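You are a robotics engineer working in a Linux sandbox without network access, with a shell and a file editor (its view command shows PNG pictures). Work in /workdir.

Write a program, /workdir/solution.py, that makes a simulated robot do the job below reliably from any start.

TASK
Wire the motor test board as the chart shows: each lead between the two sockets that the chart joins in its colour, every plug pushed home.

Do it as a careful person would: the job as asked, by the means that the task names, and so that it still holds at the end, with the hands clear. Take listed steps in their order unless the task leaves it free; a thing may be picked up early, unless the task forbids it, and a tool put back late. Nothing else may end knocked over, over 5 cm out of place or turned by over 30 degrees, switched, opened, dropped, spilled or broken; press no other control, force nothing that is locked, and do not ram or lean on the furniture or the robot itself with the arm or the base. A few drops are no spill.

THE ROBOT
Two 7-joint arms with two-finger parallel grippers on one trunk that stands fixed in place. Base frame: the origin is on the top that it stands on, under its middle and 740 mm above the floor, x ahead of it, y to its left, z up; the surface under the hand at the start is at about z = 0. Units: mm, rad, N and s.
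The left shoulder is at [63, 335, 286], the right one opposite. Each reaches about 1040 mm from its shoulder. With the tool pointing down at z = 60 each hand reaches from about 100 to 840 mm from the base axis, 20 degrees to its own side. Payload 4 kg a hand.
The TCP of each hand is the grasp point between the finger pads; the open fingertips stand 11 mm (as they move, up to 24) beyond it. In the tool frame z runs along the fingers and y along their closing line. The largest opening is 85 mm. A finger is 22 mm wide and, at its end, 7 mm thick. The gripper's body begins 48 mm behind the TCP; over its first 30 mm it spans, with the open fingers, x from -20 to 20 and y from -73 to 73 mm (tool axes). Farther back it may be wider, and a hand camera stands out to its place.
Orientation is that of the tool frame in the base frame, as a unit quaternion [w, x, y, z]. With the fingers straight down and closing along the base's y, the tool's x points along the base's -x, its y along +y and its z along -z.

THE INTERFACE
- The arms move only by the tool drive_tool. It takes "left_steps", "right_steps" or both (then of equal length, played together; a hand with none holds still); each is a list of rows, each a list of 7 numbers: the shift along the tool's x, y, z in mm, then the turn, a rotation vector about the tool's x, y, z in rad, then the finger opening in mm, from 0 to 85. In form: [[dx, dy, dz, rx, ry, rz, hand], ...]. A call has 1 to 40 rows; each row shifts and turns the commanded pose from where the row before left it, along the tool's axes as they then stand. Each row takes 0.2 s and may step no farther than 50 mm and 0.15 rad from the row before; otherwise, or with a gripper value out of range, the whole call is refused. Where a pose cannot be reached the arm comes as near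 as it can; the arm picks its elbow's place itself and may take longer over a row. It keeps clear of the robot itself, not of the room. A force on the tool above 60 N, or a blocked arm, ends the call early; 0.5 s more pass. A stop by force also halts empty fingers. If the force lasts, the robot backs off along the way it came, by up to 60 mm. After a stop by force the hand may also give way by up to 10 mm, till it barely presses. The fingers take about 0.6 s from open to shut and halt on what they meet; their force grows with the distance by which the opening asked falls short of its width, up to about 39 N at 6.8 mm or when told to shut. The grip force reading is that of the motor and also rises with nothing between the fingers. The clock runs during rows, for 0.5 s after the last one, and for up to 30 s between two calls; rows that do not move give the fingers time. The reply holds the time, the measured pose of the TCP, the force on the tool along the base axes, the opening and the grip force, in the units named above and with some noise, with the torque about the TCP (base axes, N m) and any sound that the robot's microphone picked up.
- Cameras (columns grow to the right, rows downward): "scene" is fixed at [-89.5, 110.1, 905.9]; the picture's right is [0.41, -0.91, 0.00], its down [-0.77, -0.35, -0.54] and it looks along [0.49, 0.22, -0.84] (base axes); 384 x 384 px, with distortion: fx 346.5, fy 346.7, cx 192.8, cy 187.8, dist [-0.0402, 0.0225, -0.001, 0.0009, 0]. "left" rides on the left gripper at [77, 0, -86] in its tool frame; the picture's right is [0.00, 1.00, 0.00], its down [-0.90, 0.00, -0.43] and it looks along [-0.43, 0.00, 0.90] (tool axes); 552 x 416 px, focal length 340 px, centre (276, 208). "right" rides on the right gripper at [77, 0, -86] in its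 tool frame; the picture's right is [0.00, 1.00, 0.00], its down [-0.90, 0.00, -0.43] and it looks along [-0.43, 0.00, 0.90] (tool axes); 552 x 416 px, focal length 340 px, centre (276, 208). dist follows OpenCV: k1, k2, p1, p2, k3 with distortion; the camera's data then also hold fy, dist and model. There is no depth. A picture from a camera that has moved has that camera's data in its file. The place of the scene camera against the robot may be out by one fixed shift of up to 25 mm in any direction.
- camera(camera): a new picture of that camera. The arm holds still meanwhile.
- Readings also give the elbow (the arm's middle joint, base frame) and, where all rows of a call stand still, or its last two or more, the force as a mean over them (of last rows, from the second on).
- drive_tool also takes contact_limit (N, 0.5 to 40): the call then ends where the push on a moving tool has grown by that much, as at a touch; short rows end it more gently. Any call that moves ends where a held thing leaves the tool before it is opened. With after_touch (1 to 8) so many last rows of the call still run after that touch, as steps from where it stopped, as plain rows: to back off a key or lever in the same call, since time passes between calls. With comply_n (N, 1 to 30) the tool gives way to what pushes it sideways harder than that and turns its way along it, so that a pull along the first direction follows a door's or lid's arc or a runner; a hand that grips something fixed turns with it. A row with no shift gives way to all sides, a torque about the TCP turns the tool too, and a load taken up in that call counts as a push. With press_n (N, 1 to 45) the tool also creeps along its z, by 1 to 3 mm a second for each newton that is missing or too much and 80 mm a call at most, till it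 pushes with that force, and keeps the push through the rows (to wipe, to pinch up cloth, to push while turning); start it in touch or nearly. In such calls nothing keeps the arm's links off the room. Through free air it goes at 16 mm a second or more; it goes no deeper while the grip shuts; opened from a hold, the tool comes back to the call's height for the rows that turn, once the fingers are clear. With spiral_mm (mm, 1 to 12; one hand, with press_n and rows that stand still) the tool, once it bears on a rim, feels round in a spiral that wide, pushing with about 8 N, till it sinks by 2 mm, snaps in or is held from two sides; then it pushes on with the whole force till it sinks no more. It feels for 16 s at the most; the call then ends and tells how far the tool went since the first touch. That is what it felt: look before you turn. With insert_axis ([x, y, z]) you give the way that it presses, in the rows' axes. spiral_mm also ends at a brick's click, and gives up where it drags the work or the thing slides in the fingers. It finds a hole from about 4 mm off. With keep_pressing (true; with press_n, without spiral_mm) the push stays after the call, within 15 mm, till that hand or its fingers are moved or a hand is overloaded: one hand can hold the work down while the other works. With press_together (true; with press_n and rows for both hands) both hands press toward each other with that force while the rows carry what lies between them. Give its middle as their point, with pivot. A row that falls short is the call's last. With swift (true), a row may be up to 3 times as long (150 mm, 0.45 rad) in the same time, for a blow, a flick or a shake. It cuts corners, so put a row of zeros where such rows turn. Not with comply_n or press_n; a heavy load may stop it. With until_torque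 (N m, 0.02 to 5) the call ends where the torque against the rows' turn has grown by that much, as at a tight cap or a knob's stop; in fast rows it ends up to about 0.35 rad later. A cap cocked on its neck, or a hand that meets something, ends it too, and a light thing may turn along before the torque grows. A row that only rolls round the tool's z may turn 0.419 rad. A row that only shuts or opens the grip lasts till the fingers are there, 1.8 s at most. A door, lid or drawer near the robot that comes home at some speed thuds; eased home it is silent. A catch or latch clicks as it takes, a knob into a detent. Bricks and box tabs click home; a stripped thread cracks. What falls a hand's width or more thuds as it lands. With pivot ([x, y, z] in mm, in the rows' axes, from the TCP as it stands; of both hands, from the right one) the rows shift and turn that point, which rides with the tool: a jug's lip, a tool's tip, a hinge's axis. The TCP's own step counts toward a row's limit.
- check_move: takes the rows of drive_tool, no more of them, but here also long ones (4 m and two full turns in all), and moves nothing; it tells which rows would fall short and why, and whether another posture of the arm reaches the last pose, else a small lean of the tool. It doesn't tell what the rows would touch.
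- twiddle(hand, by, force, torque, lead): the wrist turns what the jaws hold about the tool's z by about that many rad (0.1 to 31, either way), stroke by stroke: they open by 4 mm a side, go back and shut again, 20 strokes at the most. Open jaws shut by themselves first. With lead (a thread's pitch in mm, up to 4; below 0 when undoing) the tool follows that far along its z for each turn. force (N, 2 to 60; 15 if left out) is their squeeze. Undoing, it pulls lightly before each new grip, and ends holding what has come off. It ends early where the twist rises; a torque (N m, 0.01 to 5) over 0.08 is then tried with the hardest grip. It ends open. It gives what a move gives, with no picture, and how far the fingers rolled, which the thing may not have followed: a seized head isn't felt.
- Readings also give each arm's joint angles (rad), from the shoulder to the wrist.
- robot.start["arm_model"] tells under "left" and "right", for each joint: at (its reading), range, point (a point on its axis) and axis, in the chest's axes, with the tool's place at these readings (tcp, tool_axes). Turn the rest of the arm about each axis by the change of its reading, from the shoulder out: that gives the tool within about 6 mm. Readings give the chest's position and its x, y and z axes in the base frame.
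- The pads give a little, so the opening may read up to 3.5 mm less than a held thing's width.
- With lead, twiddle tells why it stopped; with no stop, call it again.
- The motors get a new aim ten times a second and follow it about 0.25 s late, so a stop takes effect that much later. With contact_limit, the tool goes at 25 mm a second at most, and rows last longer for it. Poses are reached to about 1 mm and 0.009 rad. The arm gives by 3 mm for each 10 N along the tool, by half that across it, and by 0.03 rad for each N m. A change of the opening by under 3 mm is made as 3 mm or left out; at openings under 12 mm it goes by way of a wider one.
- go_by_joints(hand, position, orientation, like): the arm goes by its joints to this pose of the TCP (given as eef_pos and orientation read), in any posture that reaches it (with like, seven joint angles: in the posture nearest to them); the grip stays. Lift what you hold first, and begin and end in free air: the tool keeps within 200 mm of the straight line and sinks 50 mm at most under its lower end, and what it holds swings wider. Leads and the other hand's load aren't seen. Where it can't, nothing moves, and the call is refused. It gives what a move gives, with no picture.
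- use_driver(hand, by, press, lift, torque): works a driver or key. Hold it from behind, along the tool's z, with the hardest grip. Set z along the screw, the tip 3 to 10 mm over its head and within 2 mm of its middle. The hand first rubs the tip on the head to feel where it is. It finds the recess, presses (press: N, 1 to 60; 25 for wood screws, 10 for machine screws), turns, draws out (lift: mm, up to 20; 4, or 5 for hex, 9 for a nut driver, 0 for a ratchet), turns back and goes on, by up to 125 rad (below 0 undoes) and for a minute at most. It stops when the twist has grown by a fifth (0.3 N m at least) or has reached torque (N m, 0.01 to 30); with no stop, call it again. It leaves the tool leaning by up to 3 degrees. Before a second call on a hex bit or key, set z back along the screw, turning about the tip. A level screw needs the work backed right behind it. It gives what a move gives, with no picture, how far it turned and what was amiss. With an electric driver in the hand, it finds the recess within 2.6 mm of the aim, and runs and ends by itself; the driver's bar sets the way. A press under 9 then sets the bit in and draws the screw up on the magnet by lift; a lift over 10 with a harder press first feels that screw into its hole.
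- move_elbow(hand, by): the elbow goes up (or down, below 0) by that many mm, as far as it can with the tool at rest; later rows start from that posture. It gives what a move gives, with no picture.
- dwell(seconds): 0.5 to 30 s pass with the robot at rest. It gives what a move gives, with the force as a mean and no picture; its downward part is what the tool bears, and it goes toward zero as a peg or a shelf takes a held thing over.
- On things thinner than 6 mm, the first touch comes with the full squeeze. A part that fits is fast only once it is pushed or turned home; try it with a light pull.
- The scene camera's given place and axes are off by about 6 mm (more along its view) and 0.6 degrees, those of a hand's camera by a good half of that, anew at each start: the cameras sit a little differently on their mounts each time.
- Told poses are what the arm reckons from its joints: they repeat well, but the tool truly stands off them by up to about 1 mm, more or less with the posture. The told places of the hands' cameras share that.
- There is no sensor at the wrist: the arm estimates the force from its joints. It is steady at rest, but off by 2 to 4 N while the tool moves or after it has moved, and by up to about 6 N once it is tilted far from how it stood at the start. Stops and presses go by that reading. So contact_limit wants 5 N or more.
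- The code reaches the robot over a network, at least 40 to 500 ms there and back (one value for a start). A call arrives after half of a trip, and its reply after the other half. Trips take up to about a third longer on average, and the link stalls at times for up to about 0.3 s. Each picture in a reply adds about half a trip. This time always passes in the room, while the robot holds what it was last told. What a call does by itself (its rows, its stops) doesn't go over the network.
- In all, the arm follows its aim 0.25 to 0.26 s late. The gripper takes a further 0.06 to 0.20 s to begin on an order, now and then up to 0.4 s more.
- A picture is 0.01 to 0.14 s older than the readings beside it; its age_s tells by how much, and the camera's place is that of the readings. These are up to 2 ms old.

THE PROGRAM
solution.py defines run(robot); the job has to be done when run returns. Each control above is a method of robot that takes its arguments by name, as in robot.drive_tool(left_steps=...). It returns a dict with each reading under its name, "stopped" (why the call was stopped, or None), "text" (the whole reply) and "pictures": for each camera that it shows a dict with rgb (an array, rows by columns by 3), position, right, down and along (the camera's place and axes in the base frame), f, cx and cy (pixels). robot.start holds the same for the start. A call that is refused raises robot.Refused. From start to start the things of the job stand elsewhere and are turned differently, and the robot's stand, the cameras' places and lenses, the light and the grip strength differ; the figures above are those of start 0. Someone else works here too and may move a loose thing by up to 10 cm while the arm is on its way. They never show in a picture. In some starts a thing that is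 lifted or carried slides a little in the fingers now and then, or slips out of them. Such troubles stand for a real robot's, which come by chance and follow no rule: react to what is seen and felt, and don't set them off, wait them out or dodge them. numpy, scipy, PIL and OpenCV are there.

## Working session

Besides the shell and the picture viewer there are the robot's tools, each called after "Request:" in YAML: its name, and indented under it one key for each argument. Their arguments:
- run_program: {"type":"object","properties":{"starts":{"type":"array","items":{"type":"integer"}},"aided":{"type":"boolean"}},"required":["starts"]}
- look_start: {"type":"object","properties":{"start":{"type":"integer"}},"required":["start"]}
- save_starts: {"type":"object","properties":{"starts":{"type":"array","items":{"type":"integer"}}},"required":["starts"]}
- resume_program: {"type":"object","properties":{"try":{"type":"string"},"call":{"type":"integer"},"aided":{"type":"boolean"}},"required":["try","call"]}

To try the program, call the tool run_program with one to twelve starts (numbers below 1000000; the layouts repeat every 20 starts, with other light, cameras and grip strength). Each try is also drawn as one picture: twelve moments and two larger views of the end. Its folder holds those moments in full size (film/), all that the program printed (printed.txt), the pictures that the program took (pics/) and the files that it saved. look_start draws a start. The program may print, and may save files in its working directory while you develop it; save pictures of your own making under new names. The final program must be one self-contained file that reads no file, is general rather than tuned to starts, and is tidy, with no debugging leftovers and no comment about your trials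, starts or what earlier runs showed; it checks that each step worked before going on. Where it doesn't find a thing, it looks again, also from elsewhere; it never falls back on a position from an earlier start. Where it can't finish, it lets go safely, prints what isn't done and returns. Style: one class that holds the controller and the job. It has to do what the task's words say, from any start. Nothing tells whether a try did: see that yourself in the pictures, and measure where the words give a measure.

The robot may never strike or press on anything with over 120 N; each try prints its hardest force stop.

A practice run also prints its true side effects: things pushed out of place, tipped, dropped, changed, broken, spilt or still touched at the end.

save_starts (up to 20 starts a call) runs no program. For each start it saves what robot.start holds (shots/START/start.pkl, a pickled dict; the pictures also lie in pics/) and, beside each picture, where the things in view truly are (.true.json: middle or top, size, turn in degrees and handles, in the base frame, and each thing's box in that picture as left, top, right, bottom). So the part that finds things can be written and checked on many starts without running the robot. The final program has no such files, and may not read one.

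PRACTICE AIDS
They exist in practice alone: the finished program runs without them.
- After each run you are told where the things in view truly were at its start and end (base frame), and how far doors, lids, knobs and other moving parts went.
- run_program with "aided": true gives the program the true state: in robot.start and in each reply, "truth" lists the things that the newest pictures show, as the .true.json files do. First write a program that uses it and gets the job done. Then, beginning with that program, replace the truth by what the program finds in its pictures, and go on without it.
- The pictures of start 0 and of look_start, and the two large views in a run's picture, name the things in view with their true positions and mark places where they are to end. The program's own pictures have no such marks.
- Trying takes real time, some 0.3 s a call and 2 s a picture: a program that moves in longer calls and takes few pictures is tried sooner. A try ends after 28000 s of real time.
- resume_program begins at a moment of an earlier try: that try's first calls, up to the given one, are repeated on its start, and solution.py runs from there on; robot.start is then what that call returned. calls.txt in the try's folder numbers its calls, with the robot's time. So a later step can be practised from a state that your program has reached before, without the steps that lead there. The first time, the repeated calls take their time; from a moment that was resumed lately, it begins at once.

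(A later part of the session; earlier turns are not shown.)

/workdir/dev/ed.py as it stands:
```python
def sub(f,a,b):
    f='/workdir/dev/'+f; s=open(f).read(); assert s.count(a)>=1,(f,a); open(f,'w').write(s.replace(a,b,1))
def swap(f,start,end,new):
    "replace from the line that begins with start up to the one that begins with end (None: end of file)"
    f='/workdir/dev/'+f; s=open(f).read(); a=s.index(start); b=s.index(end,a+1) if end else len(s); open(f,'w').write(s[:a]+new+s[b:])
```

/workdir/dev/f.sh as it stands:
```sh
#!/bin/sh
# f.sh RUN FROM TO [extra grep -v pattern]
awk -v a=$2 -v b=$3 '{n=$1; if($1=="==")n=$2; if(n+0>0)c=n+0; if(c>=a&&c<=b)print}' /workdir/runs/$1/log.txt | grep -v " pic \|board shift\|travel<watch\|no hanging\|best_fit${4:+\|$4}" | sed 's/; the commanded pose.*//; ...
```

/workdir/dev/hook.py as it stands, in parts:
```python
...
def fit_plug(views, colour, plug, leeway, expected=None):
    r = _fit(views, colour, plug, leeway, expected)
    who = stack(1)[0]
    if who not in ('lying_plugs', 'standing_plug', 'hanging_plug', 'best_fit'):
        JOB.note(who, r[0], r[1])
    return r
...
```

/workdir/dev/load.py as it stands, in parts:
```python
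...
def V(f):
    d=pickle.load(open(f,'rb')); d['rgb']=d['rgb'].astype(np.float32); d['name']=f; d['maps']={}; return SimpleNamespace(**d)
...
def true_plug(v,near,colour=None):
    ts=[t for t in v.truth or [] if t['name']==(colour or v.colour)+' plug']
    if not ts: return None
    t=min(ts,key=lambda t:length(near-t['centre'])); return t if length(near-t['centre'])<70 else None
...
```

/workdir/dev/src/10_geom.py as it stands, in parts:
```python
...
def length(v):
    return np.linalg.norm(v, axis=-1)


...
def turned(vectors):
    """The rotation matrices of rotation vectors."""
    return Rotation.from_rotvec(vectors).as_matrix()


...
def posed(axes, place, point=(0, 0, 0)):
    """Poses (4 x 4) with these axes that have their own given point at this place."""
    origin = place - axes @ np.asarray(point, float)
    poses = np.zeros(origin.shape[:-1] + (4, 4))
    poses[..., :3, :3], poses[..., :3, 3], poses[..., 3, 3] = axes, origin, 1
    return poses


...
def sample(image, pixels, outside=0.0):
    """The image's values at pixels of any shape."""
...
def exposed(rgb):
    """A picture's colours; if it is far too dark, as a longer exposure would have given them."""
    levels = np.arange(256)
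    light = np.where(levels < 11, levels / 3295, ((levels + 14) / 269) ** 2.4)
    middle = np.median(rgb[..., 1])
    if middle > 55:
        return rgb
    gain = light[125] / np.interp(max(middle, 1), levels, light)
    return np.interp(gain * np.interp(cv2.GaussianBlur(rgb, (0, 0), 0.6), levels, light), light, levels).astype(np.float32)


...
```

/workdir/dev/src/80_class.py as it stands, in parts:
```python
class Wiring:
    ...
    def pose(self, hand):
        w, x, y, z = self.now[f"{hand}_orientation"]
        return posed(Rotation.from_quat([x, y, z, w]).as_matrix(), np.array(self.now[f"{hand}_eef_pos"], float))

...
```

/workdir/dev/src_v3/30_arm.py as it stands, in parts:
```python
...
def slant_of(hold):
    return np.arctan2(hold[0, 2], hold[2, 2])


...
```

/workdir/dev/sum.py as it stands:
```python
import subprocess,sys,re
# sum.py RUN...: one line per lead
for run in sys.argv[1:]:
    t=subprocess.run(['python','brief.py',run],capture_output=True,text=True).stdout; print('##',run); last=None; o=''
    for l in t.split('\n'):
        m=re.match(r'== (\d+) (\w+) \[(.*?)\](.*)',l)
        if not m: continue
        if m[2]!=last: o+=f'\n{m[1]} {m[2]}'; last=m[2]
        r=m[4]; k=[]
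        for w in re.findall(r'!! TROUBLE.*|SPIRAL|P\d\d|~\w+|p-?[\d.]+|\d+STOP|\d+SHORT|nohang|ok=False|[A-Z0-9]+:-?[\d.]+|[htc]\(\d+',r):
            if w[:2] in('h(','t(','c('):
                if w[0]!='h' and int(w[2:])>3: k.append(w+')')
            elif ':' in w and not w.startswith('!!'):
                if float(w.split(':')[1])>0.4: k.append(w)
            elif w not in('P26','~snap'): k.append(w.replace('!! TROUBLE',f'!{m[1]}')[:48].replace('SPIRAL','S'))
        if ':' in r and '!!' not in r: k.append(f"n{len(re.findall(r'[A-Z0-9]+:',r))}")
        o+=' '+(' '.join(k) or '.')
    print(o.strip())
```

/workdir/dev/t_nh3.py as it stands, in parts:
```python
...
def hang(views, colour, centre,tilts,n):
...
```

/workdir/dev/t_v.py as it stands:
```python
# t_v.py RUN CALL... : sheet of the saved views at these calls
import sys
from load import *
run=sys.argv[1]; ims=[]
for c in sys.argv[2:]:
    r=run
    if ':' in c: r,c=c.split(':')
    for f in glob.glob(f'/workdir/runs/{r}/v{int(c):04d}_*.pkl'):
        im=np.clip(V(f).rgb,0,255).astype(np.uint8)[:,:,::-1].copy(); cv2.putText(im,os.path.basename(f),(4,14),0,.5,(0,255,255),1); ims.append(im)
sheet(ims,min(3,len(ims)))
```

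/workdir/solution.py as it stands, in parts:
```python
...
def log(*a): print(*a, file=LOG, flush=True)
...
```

View /workdir/view/a.png

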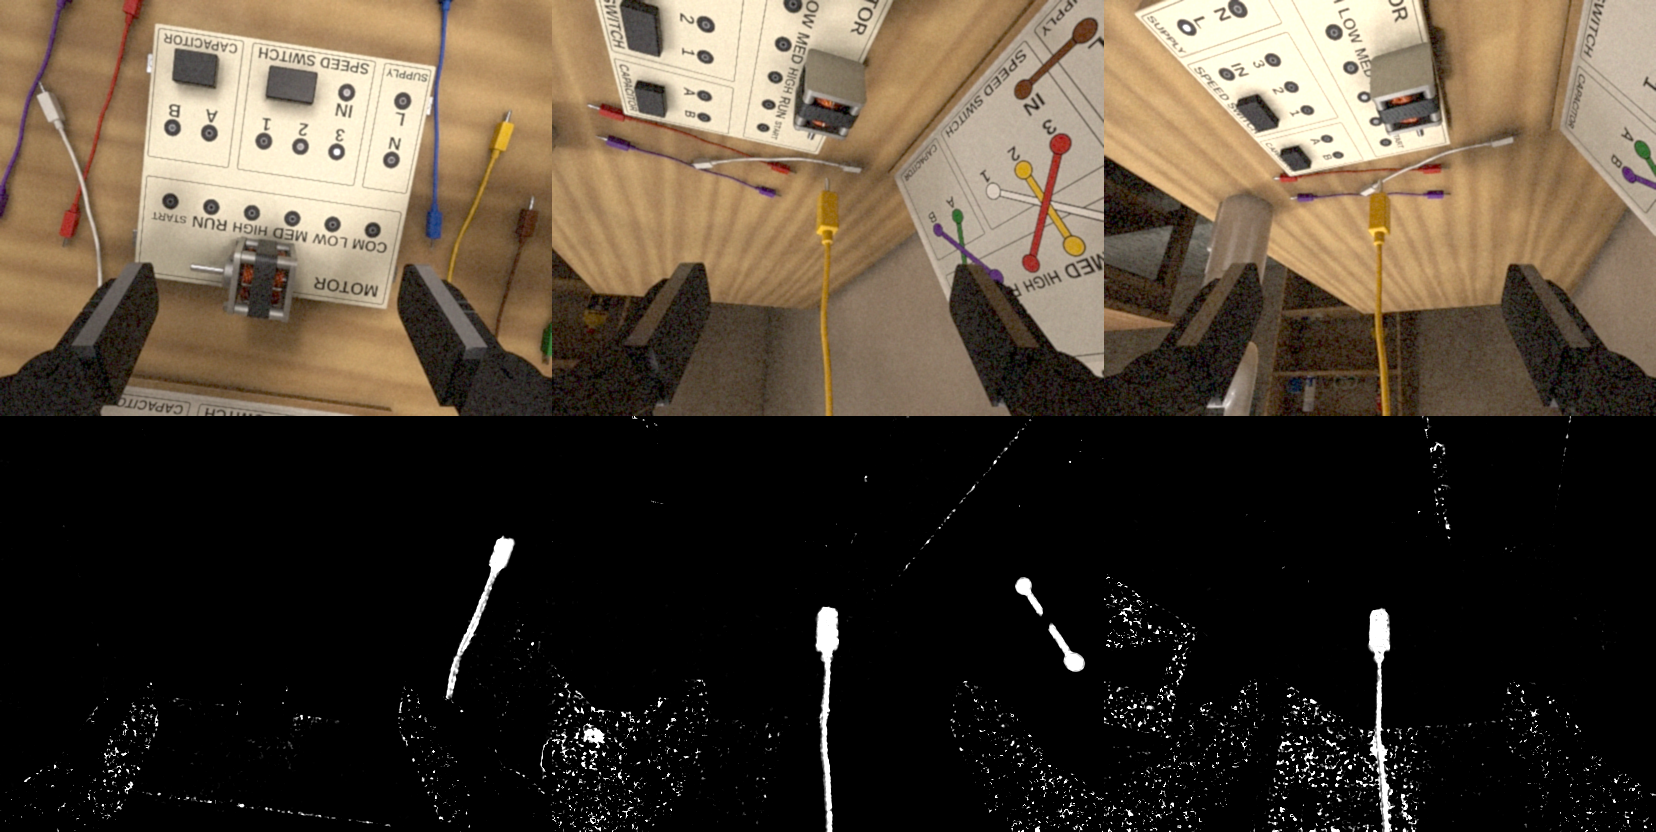

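```bash
cd /workdir/dev; export OMP_NUM_THREADS=1; python - <<'E'
from ed import sub
sub('src/10_geom.py','''    middle = np.median(rgb[..., 1])
    if middle > 55:
        return rgb
    gain = light[125] / np.interp(max(middle, 1), levels, light)
''','''    bright = np.percentile(rgb[..., 1], 75)
    if bright > 80:
        return rgb
    gain = light[135] / np.interp(max(bright, 1), levels, light)
''')
E
python sum.py 030_start74 030_start72 030_start62 030_start63| sed 's/nohang //g' | cut -c1-420; for r in 72 74; do grep -n -m1 -B32 "no blue plug is seen" /workdir/runs/030_start$r/log.txt | grep " pic " | tail -2; done
```

```text
## 030_start74
24 yellow . . . . p0.0 p0.0 n2
108 red . . . . . . p-0.2 !182 a plug has slipped from the fingers n3 ~pop . p0.0 p-0.2 n4
249 white . . . . p0.0 !315 a plug has slipped from the fingers n5 ~pop . p0.2 c(4) p7.0 ~closerLOWhome n6
390 purple 410STOP ~thud !390 a plug has slipped from the fingers n6 . ~thud !440 a plug has slipped from the fingers n6 . . . . p0.0 p0.0 n8
541 green . . . . p-0.8 !602 a plug has slipped from the fingers n9 ~pop . p-0.2 p0.0 n10
670 blue . . . . S p-0.8 ~thud !735 a plug has slipped from the fingers n11 ~pop c(8) . c(5) p-0.2 ok=False ok=False S p0.5 P35 p3.2 P44 p1.0 p2.8 ~closerCOMproud n12 825STOP p6.0 !822 the fingers missed the plug in socket COM ~closerCOMproud n11 ~pop !847 no blue plug is seen to hang still !877 no blue plug is seen to hang still !906 no blue plug is seen to hang still n10 . !970 no blue plug is seen to hang still !1
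1317 brown . . . . p1.2 p-0.8 IN:1.2 n12
1399 blue . !1409 no blue plug is seen to hang still !1439 no blue plug is seen to hang still !1469 no blue plug is seen to hang still . !1522 no blue plug is seen to hang still !1553 no blue plug is seen to hang still 1584JOI !1584 no blue plug is seen to hang still
## 030_start72
24 yellow . . . . c(4) S p0.0 S p5.2 P35 p5.2 P44 p5.0 p3.5 ~closerMEDproud MED:3.0 n2 p0.0 n2
137 red . . . . . . c(5) p12.2 !197 the red plug has not found socket HIGH c(5) c(5) S p3.8 P35 p0.0 ~thud !228 a plug has slipped from the fingers n3 p0.5 !241 the fingers missed the plug in socket HIGH ~closerHIGHproud n3 p0.8 !264 the plug in socket HIGH does not come out ~closerHIGHproud HIGH:0.5 n3 ~pop . p0.0 S p0.5 3:0.5 n4
341 white . . . . p5.0 P35 p0.2 !413 a plug has slipped from the fingers 3:0.5 n5 ~pop . p4.5 P35 p0.2 p0.0 3:0.5 n6
488 purple . ~thud !509 a plug has slipped from the fingers 3:0.5 n6 . . . . c(130) p0.0 S p4.5 P35 p0.5 3:0.5 RUN:0.5 n8
619 green . . . . S p0.2 !683 a plug has slipped from the fingers 3:0.5 RUN:0.5 n9 ~pop !705 a hand fell short of its pose 735JOINTS !735 the fingers missed the hanging green plug c(130) c(134) c(5) c(125) c(118) p4.0 p0.5 ok=False ok=False S p8.5 P35 p8.2 P44 p8.2 p7.8 ~closerSTARTproud 3:0.5 RUN:0.5 A:0.5 n9 ~pop . p0.0 S p-1.0 3:0.5 RUN:0.5 n10
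871 blue . . . . p-0.2 ~thud !936 a plug has slipped from the fingers 3:0.5 RUN:0.5 n11 ~pop !957 no blue plug is seen to hang still !987 no blue plug is seen to hang still !1016 no blue plug is seen to hang still 3:0.5 RUN:0.5 n10 . . . . p0.0 p4.0 P35 p1.5 p0.2 3:0.5 RUN:0.5 n12
1157 brown . . . . p-0.2 p-1.0 3:0.5 RUN:0.5 n14
## 030_start62
25 yellow . . . . p0.0 S p0.0 n2
114 red . . . . p-0.8 !168 a plug has slipped from the fingers n3 ~pop c(7) . ok=False p1.5 P35 p2.2 P44 p2.5 p0.8 S p4.5 P35 p-0.2 ~closerHIGHproud n3 ~pop . p-0.5 p-0.2 n4
318 white . . . . 379SHORT p3.8 P35 p0.2 !392 a plug has slipped from the fingers n5 ~pop . p-0.8 p0.0 n6
464 purple . ~thud !484 a plug has slipped from the fingers n6 . . . . p0.0 p0.0 n8
587 green . . . . p0.5 ~thud !649 a plug has slipped from the fingers ~closerAhome n9 ~pop . p-0.2 p-0.8 n10
723 blue . . . . S p-0.2 !791 a plug has slipped from the fingers n11 ~pop . p-0.2 p-0.2 n12
858 brown . . . . p-1.0 p-0.5 ~closerAhome n14
## 030_start63
26 yellow . . . . p-0.2 p0.0 n2
112 red . . . . . . p-0.2 !184 a plug has slipped from the fingers 191JOIN n3 ~pop . . . p-0.2 p1.5 p0.5 HIGH:0.5 n4
275 white . . . . p0.2 !343 a plug has slipped from the fingers HIGH:0.5 n5 ~pop . S p0.2 p0.2 HIGH:0.5 n6
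410 purple . ~thud !431 a plug has slipped from the fingers HIGH:0.5 n6 . . . . S p0.0 p-0.2 HIGH:0.5 n8
535 green . . . . p-0.8 !593 a plug has slipped from the fingers HIGH:0.5 n9 ~pop . p-0.2 p-0.2 HIGH:0.5 n10
662 blue . . . . p0.0 !731 a plug has slipped from the fingers HIGH:0.5 n11 ~pop . p0.8 p-0.8 HIGH:0.5 N:0.8 n12
799 brown . . . . p1.0 p-0.5 HIGH:0.5 N:0.8 L:1.0 n14
1476-984 pic v0984_watch_r
1479-986 pic v0986_watch_r
1301-874 pic v0874_watch_r
1304-876 pic v0876_watch_r
```

```bash
cd /workdir/dev; export OMP_NUM_THREADS=1; python t_v.py 030_start72 984 986 030_start74:874 030_start74:876 030_start74:1417 030_start74:1419; ls /workdir/runs/030_start74 | grep "v141" | tr '\n' ' '; python - <<'E'
from load import *
for r,c in (('72',986),('74',876),('74',1419),('74',1418)):
    for f in glob.glob(f'/workdir/runs/030_start{r}/v{c:04d}*'):
        v=V(f); c0=v.plan.hang[v.hand][0]; print(r,c,[(np.array(t['centre'])-c0,t.get('tilt')) for t in v.truth if t['name']=='blue plug'],{h:(H[:3,3],round(np.degrees(slant_of(H)))) for h,H in v.held.items()})
E
```

```text
v1412_watch_l.pkl v1414_watch_l.pkl v1416_watch_l.pkl v1418_watch_l.pkl 72 986 [(array([ -0.86,  34.36, 141.  ]), 24), (array([ 2.14, 65.36, 81.  ]), 8)] {'left': (array([-1.26,  0.37, 21.59]), 32)}
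74 876 [(array([ -8.7 ,  30.59, 142.  ]), 18), (array([-7.7 , 57.59, 94.  ]), 145)] {'left': (array([-1.09, -0.47, 21.45]), 32)}
74 1418 [(array([-16.22, -60.79, 190.  ]), 75), (array([-34.22, -27.79,  89.  ]), 72)] {'right': (array([ 0., -0., 22.]), 91)}
```

View /workdir/view/a.png

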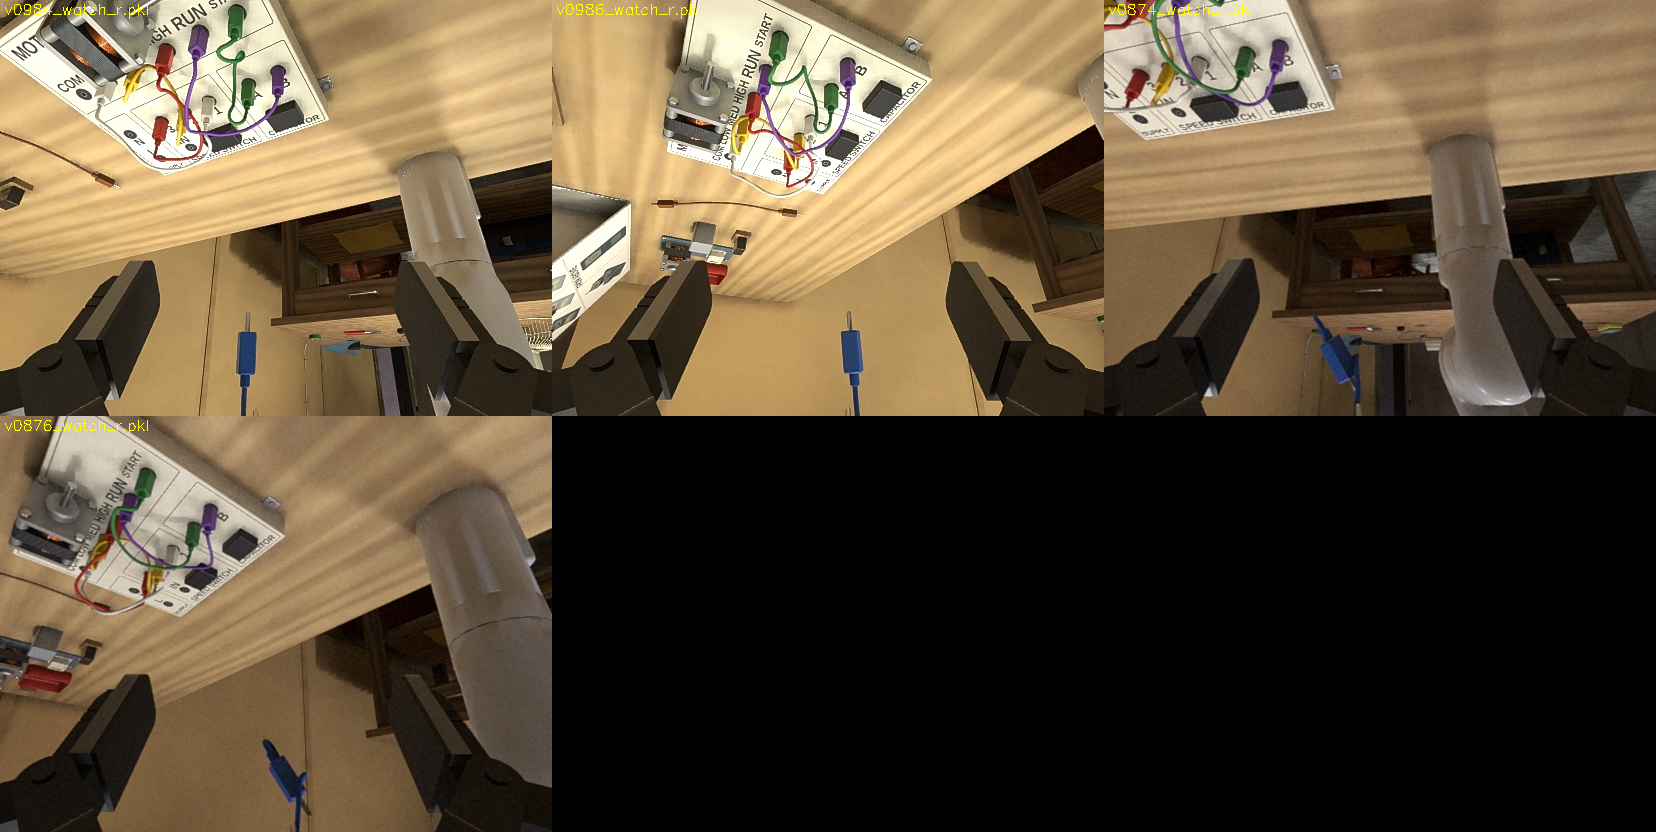

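```bash
cd /workdir/dev; export OMP_NUM_THREADS=1; W=165 ./f.sh 030_start74 750 826 "move_elbow\|settle\|travel<look\|travel<rest\|hang \|close_in\|hover" | head -60; python t_v.py 030_start74 $(ls /workdir/runs/030_start74 | grep "v07[4-9]\|v080" | grep "unplug\|take\|plug_first\|plug_second\|set_in" | cut -c2-5 | uniq | head -6)
```

```text
750 t=1762  travel<regrip l=5 | [541.1 509.5 188. ] F[-1.3 -0.9  1.6] w23.7
751 t=1770  regrip<unplug l=32 contact_limit=12 | [506.6 437.9  62. ] F[0.6 1.1 3.1] w23.7
752 t=1771  grip<regrip l=1 | [506.8 438.5  61.7] F[-2.5  1.7  4.9] w12.0
753 t=1776  unplug<take_up l=18 | [506.4 437.3  95.1] F[-0.5 -0.6  1.2] w12.0 TXT heard: pop
   check_hold sup0.29 at [500.7 427.5  72.5] pin [ -0.9   1.3 -57.3] ERR [3.7 6.6 2.5] tilt 2/15
   hold left [ 2.4 -0.7 25.2] slant 32.6 ok=True
755 t=1782  slip_out<take_up l=12 contact_limit=15 | [531.  487.1 183.7] F[-0.6  1.6  1.5] w12.0
756 t=1786  slip_out<rise l=9 contact_limit=15 | [531.3 486.8 274.2] F[ 0.4 -2.3 -0.5] w12.0
== 756 advance blue held=['left'] plugged=['1', '2', '3', 'A', 'B', 'HIGH', 'LOW', 'MED', 'RUN', 'START']
757 t=1796  travel<take l=31 | [267.2 255.7 375.5] F[-0.2  0.4 -0.9] w12.0
770 t=1818  grip<take r=1 | [272.2 270.  221.6] F[ 0.9 -0.3 -2.2] w12.0
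   check_hold sup0.47 at [260.1 279.6 205.3] pin [-17.   -4.5 -54.5] ERR [-0.8 -0.6 -0.5] tilt 18/18
   hold right [-1.2  0.6 22.4] slant 32.1 ok=True
772 t=1821  take<attempt l=10 r=10 | [259.7 285.9 319.7] F[ 0.9  1.1 -0.5] w12.0 | [296.2 151.2 319.8] F[ 1.   2.4 -1.2] w12.0
== 772 advance blue held=['left', 'right'] plugged=['1', '2', '3', 'A', 'B', 'HIGH', 'LOW', 'MED', 'RUN', 'START']
   column [0. 0. 0.]
773 t=1826  carry<plug_first l=13 r=13 | [535.  519.5 280.6] F[ 0.4  0.1 -1. ] w12.0 | [495.9 415.  185. ] F[ 0.3  0.1 -1.3] w12.0
   check_hold sup0.39 at [532.1 514.2 253.6] pin [  4.   17.2 -54.5] ERR [1.3 4.1 2.7] tilt 18/32
   hold left [ 1.3 -0.8 27.6] slant 32.8 ok=True
   check_hold sup0.50 at [499.7 427.7 166.8] pin [ -0.2  -0.5 -57.3] ERR [-0.3  0.7 -0.2] tilt 1/1
   hold right [-1.6  0.7 22.4] slant 32.4 ok=True
776 t=1829  plug_first<attempt r=8 l=8 | [535.5 518.6 166. ] F[ 0.3 -0.4  0.5] w12.0 | [497.4 414.6  85. ] F[-0.5  1.6  0.2] w12.0
   check_hold sup0.49 at [501.  425.6  61.2] pin [  0.1   0.1 -57.3] ERR [ 0.   0.6 -0.8] tilt 0/1
   hold right [-1.4  0.6 22.8] slant 32.2 ok=True
780 t=1835  set_in<insert r=6 contact_limit=6 | [495.6 414.1  72.6] F[0.1 2.1 3.2] w12.0
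781 t=1837  press<push_home r=6 press_n=26 | [495.4 414.   61.8] F[-5.7 -9.4 20.1] w12.0 TXT heard: snap
782 t=1839  grip<leave r=1 | [495.3 413.9  61.8] F[ 0.3  0.9 -1. ] w18.9
   proud -0.2 sup0.00 at [500.9 426.5  43.8] pin [ -0.   -0.  -57.3] ERR [ 0.9  0.5 -0.2] tilt 0/0
784 t=1847  slip_out<withdraw r=16 contact_limit=15 | [466.9 338.5 169.1] F[0.1 0.9 0.7] w18.9
== 784 advance blue held=['left'] plugged=['1', '2', '3', 'A', 'B', 'HIGH', 'LOW', 'MED', 'N', 'RUN', 'START']
   check_hold sup0.42 at [532.1 512.2 137.3] pin [  4.6  16.9 -54.6] ERR [0.3 3.1 0.4] tilt 18/32
   hold left [ 0.6 -1.2 29.8] slant 32.8 ok=False
787 t=1858  plug_second<plug_second l=25 | [555.  386.6  91.2] F[ 0.1 -0.5 -0.1] w12.0
   check_hold sup0.39 at [545.8 372.1  62.8] pin [  0.6  -0.2 -57.3] ERR [ 0.8  2.1 -1.2] tilt 1/14
   hold left [ 0.  -1.2 31.1] slant 32.9 ok=False
791 t=1863  set_in<insert l=6 contact_limit=6 | [556.9 389.3  82.6] F[-1.6  0.3  3.6] w12.0 STOP stopped in row 6 (left hand): the force on the tool changed by as mu
792 t=1880  press<set_in l=6 press_n=15 spiral_mm=6 | [557.1 383.7  77.2] F[-0.4  0.1  9.5] w12.0 TXT the left tool went since the first touch: [0.2, -6.0, -5.4]
793 t=1882  press<push_home l=6 press_n=26 | [555.9 381.1  74.7] F[-4.2 -1.5 26.3] w12.0
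   proud 0.5 sup0.00 at [546.8 373.3  44.5] pin [ -0.   -0.  -57.3] ERR [-2.2  3.3 -8.5] tilt 0/39
795 t=1884  push_home<insert l=1 | [555.8 380.9  74.5] F[-4.5 -1.8 26.4] w12.0
796 t=1885  push_home<insert l=1 | [555.7 380.9  74.5] F[-3.8 -2.  26.1] w12.0
797 t=1886  push_home<insert l=1 | [555.3 380.7  74. ] F[-2.5 -0.5 21.8] w12.0
798 t=1888  press<push_home l=6 press_n=35 | [554.  376.8  67.6] F[-6.3 -7.8 31.6] w12.4
   proud 3.2 sup0.00 at [546.8 373.3  47.2] pin [ -0.   -0.  -57.3] ERR [ 0.8  7.3 -0.8] tilt 0/57
800 t=1889  push_home<insert l=1 | [553.7 376.6  66.5] F[-4.1 -7.6 30. ] w12.4
801 t=1890  push_home<insert l=1 | [553.9 376.   65.5] F[-5.1 -5.  28.3] w12.4
802 t=1891  push_home<insert l=1 | [554.1 376.1  65.5] F[-2.6 -4.8 25.7] w12.4
803 t=1893  press<push_home l=6 press_n=44 | [555.1 376.7  63.3] F[-3.  -2.8 41.1] w12.4
   proud 1.0 sup0.00 at [546.8 373.3  45. ] pin [ -0.   -0.  -57.3] ERR [-0.2  9.3  2. ] tilt 0/70
805 t=1895  push_home<insert l=1 | [555.2 376.8  63.3] F[-3.  -2.7 43.2] w12.4
806 t=1896  push_home<insert l=1 | [555.2 376.8  63.3] F[-3.3 -2.4 43. ] w12.0
807 t=1897  push_home<insert l=1 | [555.1 376.8  63.2] F[-2.6 -1.3 43. ] w12.0
808 t=1899  grip<leave l=1 | [555.9 377.2  63.8] F[-0.9 -1.9  2. ] w19.1
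   proud 2.8 sup0.00 at [546.8 373.3  46.8] pin [ -0.   -0.  -57.3] ERR [2.8 8.3 4.8] tilt 0/98
810 t=1907  slip_out<withdraw l=17 contact_limit=15 | [591.  449.  166.7] F[-0.1  0.2  1.9] w19.1
== 811 advance blue held=[] plugged=['1', '2', '3', 'A', 'B', 'COM', 'HIGH', 'LOW', 'MED', 'N', 'RUN', 'START']
   closer COM proud (np.float64(1.614156892074481), np.float64(2.75))
   inspect 2:0.0 MED:0.0 HIGH:0.0 3:-0.2 1:0.2 LOW:-0.2 B:0.0 RUN:0.0 A:-0.2 START:0.0 N:-0.2 COM:-1.0 {'r': 125, 'y': 119, 'g': 152, 'b': 325, 'p': 144, 'w': 75}
== 822 advance blue held=[] plugged=['1', '2', '3', 'A', 'B', 'COM', 'HIGH', 'LOW', 'MED', 'N', 'RUN', 'START']
823 t=1945  travel<regrip l=14 | [528.  463.  187.3] F[ 0.3  1.3 -0.6] w24.4
```

View /workdir/view/a.png

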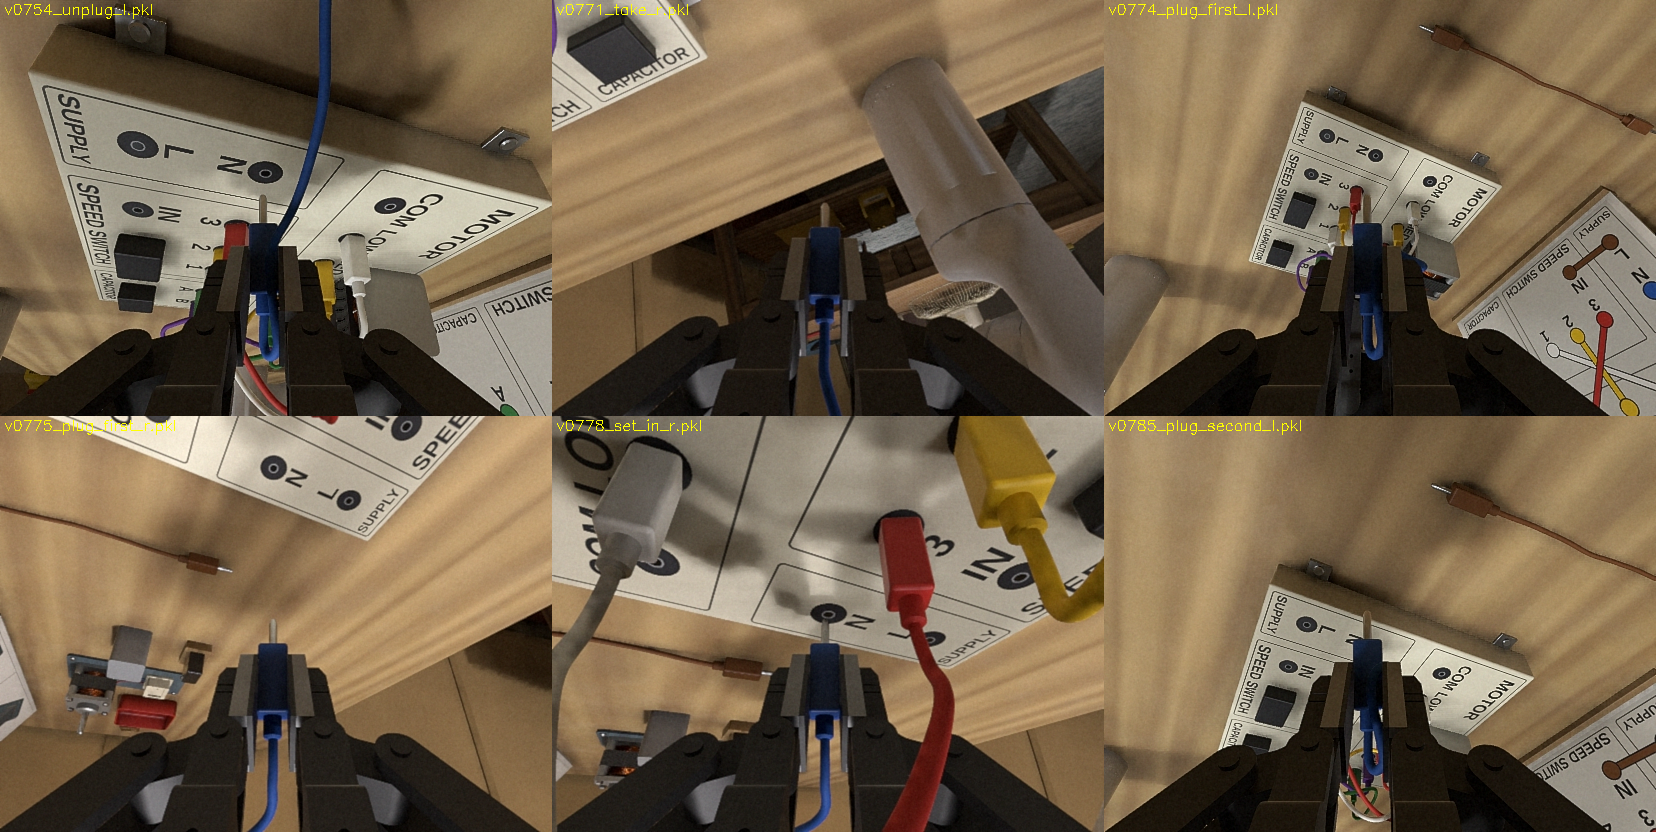

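```bash
cd /workdir/dev; sed -n '/^def holding/,/^def snagging/p' src/30_arm.py; cat > t_x.py <<'E'
import re,glob,numpy as np
R=[]
for f in sorted(glob.glob('/workdir/runs/02[2589]_*/log.txt')+glob.glob('/workdir/runs/030_*/log.txt')):
    L=open(f).read().split('\n')
    for i,l in enumerate(L):
        m=re.search(r'check_hold sup([\d.]+).*ERR \[(.*?)\] tilt (\d+)/(\d+)',l)
        if m:
            e=np.array(m[2].split(),float); who=L[i-1].split('_',1)[-1][:-2] if ' pic ' in L[i-1] else '?'
            if np.linalg.norm(e)<30: R.append((f[14:-8],who,float(m[1]),np.linalg.norm(e[:2]),int(m[4])-int(m[3]),L[i-1].split()[0],L[i+1].strip()))
S=[r for r in R if r[1]=='set_in']; print(len(S),'tilt err pct',np.percentile([abs(r[4]) for r in S],[50,90,99]),'xy',np.percentile([r[3] for r in S],[50,90,99]))
for r in R:
    if r[1] in('set_in','unplug') and (abs(r[4])>4 or 'False' in r[6]): print(r[0],r[1],r[5],'sup',r[2],'xy %.1f'%r[3],'tilt',r[4],r[6])
print('unplug',[r[4] for r in R if r[1]=='unplug'])
E
python t_x.py
```

```text
def holding(slant, middle):
    """A plug's poses in the tool frame, with its pin slanted from the fingers towards the camera."""
    return posed(turned(np.multiply.outer(slant, [0, 1, 0])), middle)


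def flat_holds():
    """The ways to hold a plug that lies flat, with the fingertips just off the ground, and what each costs.
    The hand may lean along the plug or across it; with its camera over the cable it can only lay the lead elsewhere."""
    along, across, flip = combinations(np.radians([0, -18, 15, -30]), np.radians([0, -12, 12]), [0, np.pi])
    axes = Rotation.from_euler("ZYX", np.column_stack([flip, np.pi / 2 + along, 0 * flip])).as_matrix() @ yawed(across)
    up, forward = axes[:, :, 0], 6 * np.sign(along) * np.cos(flip)
    clearance = np.where(along + across, 2.2, 4.0)
    depth = ((finger_points(22) @ up.T).min(0) + BODY_HALF[0] - clearance - forward * up[:, 0]) / up[:, 2]
    return posed(axes, np.column_stack([forward, 0 * depth, depth])), 3 * np.abs(along) + 12 * np.abs(across) + 3 * flip


def slant_of(hold):
    return np.arctan2(hold[0, 2], hold[2, 2])


def insertable(hold):
    """Whether a plug held like this sits firmly and can go home before the fingers meet the board."""
    across, _, along = (FINGERTIP - hold[:3, 3]) @ hold[:3, :3]
    return abs(slant_of(hold) - SLANT) < 0.28 and 2 < along < BODY_HALF[2] - 1.2 and 2 < across < 17


def snagging(cables, tips):
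459 tilt err pct [1. 2. 7.] xy [1.26491106 2.37865271 3.5172965 ]
022_start10 set_in 264 sup 0.45 xy 1.9 tilt 7 hold right [-3.1  0.4 20.6] slant 33.8 ok=True
022_start13 set_in 159 sup 0.43 xy 0.8 tilt 7 hold left [-1.4  0.6 21.7] slant 32.6 ok=True
025_start52 set_in 496 sup 0.46 xy 1.7 tilt 7 hold left [ 0.4 -0.6 24.3] slant 35.1 ok=True
028_start64 set_in 494 sup 0.53 xy 1.0 tilt 7 hold right [-3.  -0.7 25.5] slant 34.4 ok=True
028_start70 set_in 282 sup 0.21 xy 0.3 tilt 14 hold left [-2.4 -0.3 20.7] slant 32.4 ok=True
030_start62 unplug 187 sup 0.3 xy 3.0 tilt 39 hold right [-0.6 -0.8 23.3] slant 31.9 ok=True
030_start62 set_in 209 sup 0.29 xy 2.1 tilt 39 hold right [ 3.4 -0.4 27.5] slant 32.3 ok=False
030_start72 set_in 788 sup 0.5 xy 1.7 tilt 5 hold left [ 5.5 -1.4 27.6] slant 33.7 ok=False
030_start74 unplug 754 sup 0.29 xy 7.6 tilt 13 hold left [ 2.4 -0.7 25.2] slant 32.6 ok=True
030_start74 set_in 789 sup 0.39 xy 2.2 tilt 13 hold left [ 0.  -1.2 31.1] slant 32.9 ok=False
unplug [1, 0, 1, 0, 1, -1, 1, 1, 0, 39, 1, 0, 0, 0, 1, -1, 1, 1, -1, 0, 1, 1, 13, -2]
```

```bash
cd /workdir/dev; export OMP_NUM_THREADS=1; cat > t_hold.py <<'E'
from load import *
import random
bad=[('022_start10',264),('022_start13',159),('025_start52',496),('028_start64',494),('028_start70',282),('030_start62',209),('030_start72',788),('030_start74',789)]
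fs=[glob.glob(f'/workdir/runs/{r}/v{c:04d}_set_in*')[0] for r,c in bad]
random.seed(1); fs+=random.sample(glob.glob('/workdir/runs/02[58]_*/v*_set_in_*'),90)
rows=[]
for k,f in enumerate(fs):
    v=V(f); h=v.hand; E=v.pose[h]@v.held[h]; t=true_plug(v,E[:3,3])
    if t is None or length(E[:3,3]-t['centre'])>20: continue
    out=[]
    for lee in (0.03,0.15):
        fits=[]
        for a in ((0,) if lee==0.03 else (0,-0.2,0.2,0.45)):
            g=E@posed(turned(np.array([0,a,0.])),0)
            p,s=fit_plug([v],v.colour,g,[2,.7,2,.02,lee,.02] if lee==.03 else [4,.7,4,.02,lee,.02]); fits.append((s-.1*abs(a),s,p))
        _,s,p=max(fits,key=lambda x:x[0]); tip=p[:3,3]+28*p[:3,2]
        out+=[s,np.degrees(slant_of(np.linalg.inv(E)@p)),length((p[:3,3]+3*p[:3,2]-t['centre'])[:2])]
    rows.append([t['tilt'],*out])
    if k<8 or abs(out[4])>6: print(f[14:],v.colour,'true tilt',t['tilt'],np.array(out))
R=np.array(rows[8:]); print(len(R),np.percentile(np.abs(R),[50,90,100],0))
E
python t_hold.py
```

```text
022_start10/v0264_set_in_r.pkl white true tilt 7 [ 0.45 -0.06  1.86  0.45  0.24  2.11]
022_start13/v0159_set_in_l.pkl red true tilt 7 [ 0.43  0.15  0.81  0.46 20.95  1.02]
025_start52/v0496_set_in_l.pkl blue true tilt 7 [0.46 0.16 1.71 0.48 5.13 1.34]
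028_start64/v0494_set_in_r.pkl blue true tilt 7 [ 0.53  0.16  0.95  0.6  31.17  0.71]
028_start70/v0282_set_in_l.pkl white true tilt 15 [  0.21   0.2    0.26   0.26 -13.35   0.46]
030_start62/v0209_set_in_r.pkl red true tilt 40 [0.29 0.16 2.16 0.37 9.3  2.72]
030_start72/v0788_set_in_l.pkl green true tilt 6 [ 0.5   0.6   1.72  0.56 11.83  3.59]
030_start74/v0789_set_in_l.pkl blue true tilt 14 [ 0.39  0.1   2.26  0.46 12.86  2.83]
025_start43/v0256_set_in_r.pkl red true tilt 2 [ 0.24  0.5   2.98  0.3  10.34  3.24]
025_start49/v0563_set_in_r.pkl brown true tilt 0 [ 0.51  0.21  1.62  0.63 27.57  1.84]
025_start49/v0503_set_in_l.pkl blue true tilt 1 [0.52 0.3  2.06 0.56 9.84 1.47]
028_start71/v0573_set_in_r.pkl brown true tilt 1 [ 0.51  0.3   1.69  0.63 27.75  3.12]
025_start53/v0634_set_in_l.pkl brown true tilt 1 [0.45 0.   1.56 0.47 7.34 0.54]
028_start67/v0484_set_in_r.pkl green true tilt 1 [0.52 0.06 1.68 0.57 7.36 1.4 ]
028_start71/v0562_set_in_l.pkl brown true tilt 1 [ 0.47  0.33  1.2   0.5  10.75  1.87]
028_start69/v0174_set_in_r.pkl red true tilt 4 [ 0.45  0.12  0.61  0.52 30.14  2.54]
028_start64/v0494_set_in_r.pkl blue true tilt 7 [ 0.53  0.16  0.95  0.6  31.17  0.71]
028_start64/v0608_set_in_r.pkl brown true tilt 3 [0.42 0.28 1.11 0.48 9.4  2.03]
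025_start54/v0096_set_in_l.pkl yellow true tilt 1 [ 0.5   0.47  4.04  0.58 30.61  3.39]
028_start66/v0608_set_in_r.pkl brown true tilt 0 [ 0.45  0.24  1.85  0.51 28.06  3.18]
025_start50/v0278_set_in_l.pkl white true tilt 1 [0.38 0.57 1.5  0.45 6.39 1.8 ]
028_start67/v0653_set_in_r.pkl brown true tilt 1 [ 0.55 -0.13  2.68  0.52  9.1   2.32]
025_start52/v0583_set_in_l.pkl brown true tilt 1 [0.59 0.37 2.15 0.62 7.13 1.12]
028_start71/v0487_set_in_r.pkl blue true tilt 1 [ 0.53  0.3   0.75  0.57 33.73  1.59]
028_start70/v0202_set_in_l.pkl red true tilt 1 [ 0.49 -0.44  2.13  0.6  29.51  1.3 ]
62 [[ 1.    0.51  0.33  1.39  0.53  2.68  1.4 ]
 [ 2.    0.58  0.49  2.64  0.61 27.73  3.17]
 [ 7.    0.6   0.68  4.04  0.63 33.73  3.88]]
```

```bash
cd /workdir; wc -l dev/src/*.py; ls; ls runs 2>/dev/null | tail -5
```

```text
    91 dev/src/00_head.py
   130 dev/src/10_geom.py
    42 dev/src/15_colour.py
   181 dev/src/20_board.py
   249 dev/src/25_plug.py
   213 dev/src/30_arm.py
   372 dev/src/80_class.py
   202 dev/src/85_pick.py
   470 dev/src/90_job.py
     4 dev/src/99_run.py
  1954 total
__pycache__
dev
mont.py
pics
runs
shots
solution.py
start0
tr.py
view
030_start62
030_start63
030_start72
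030_start74
030_start77
```

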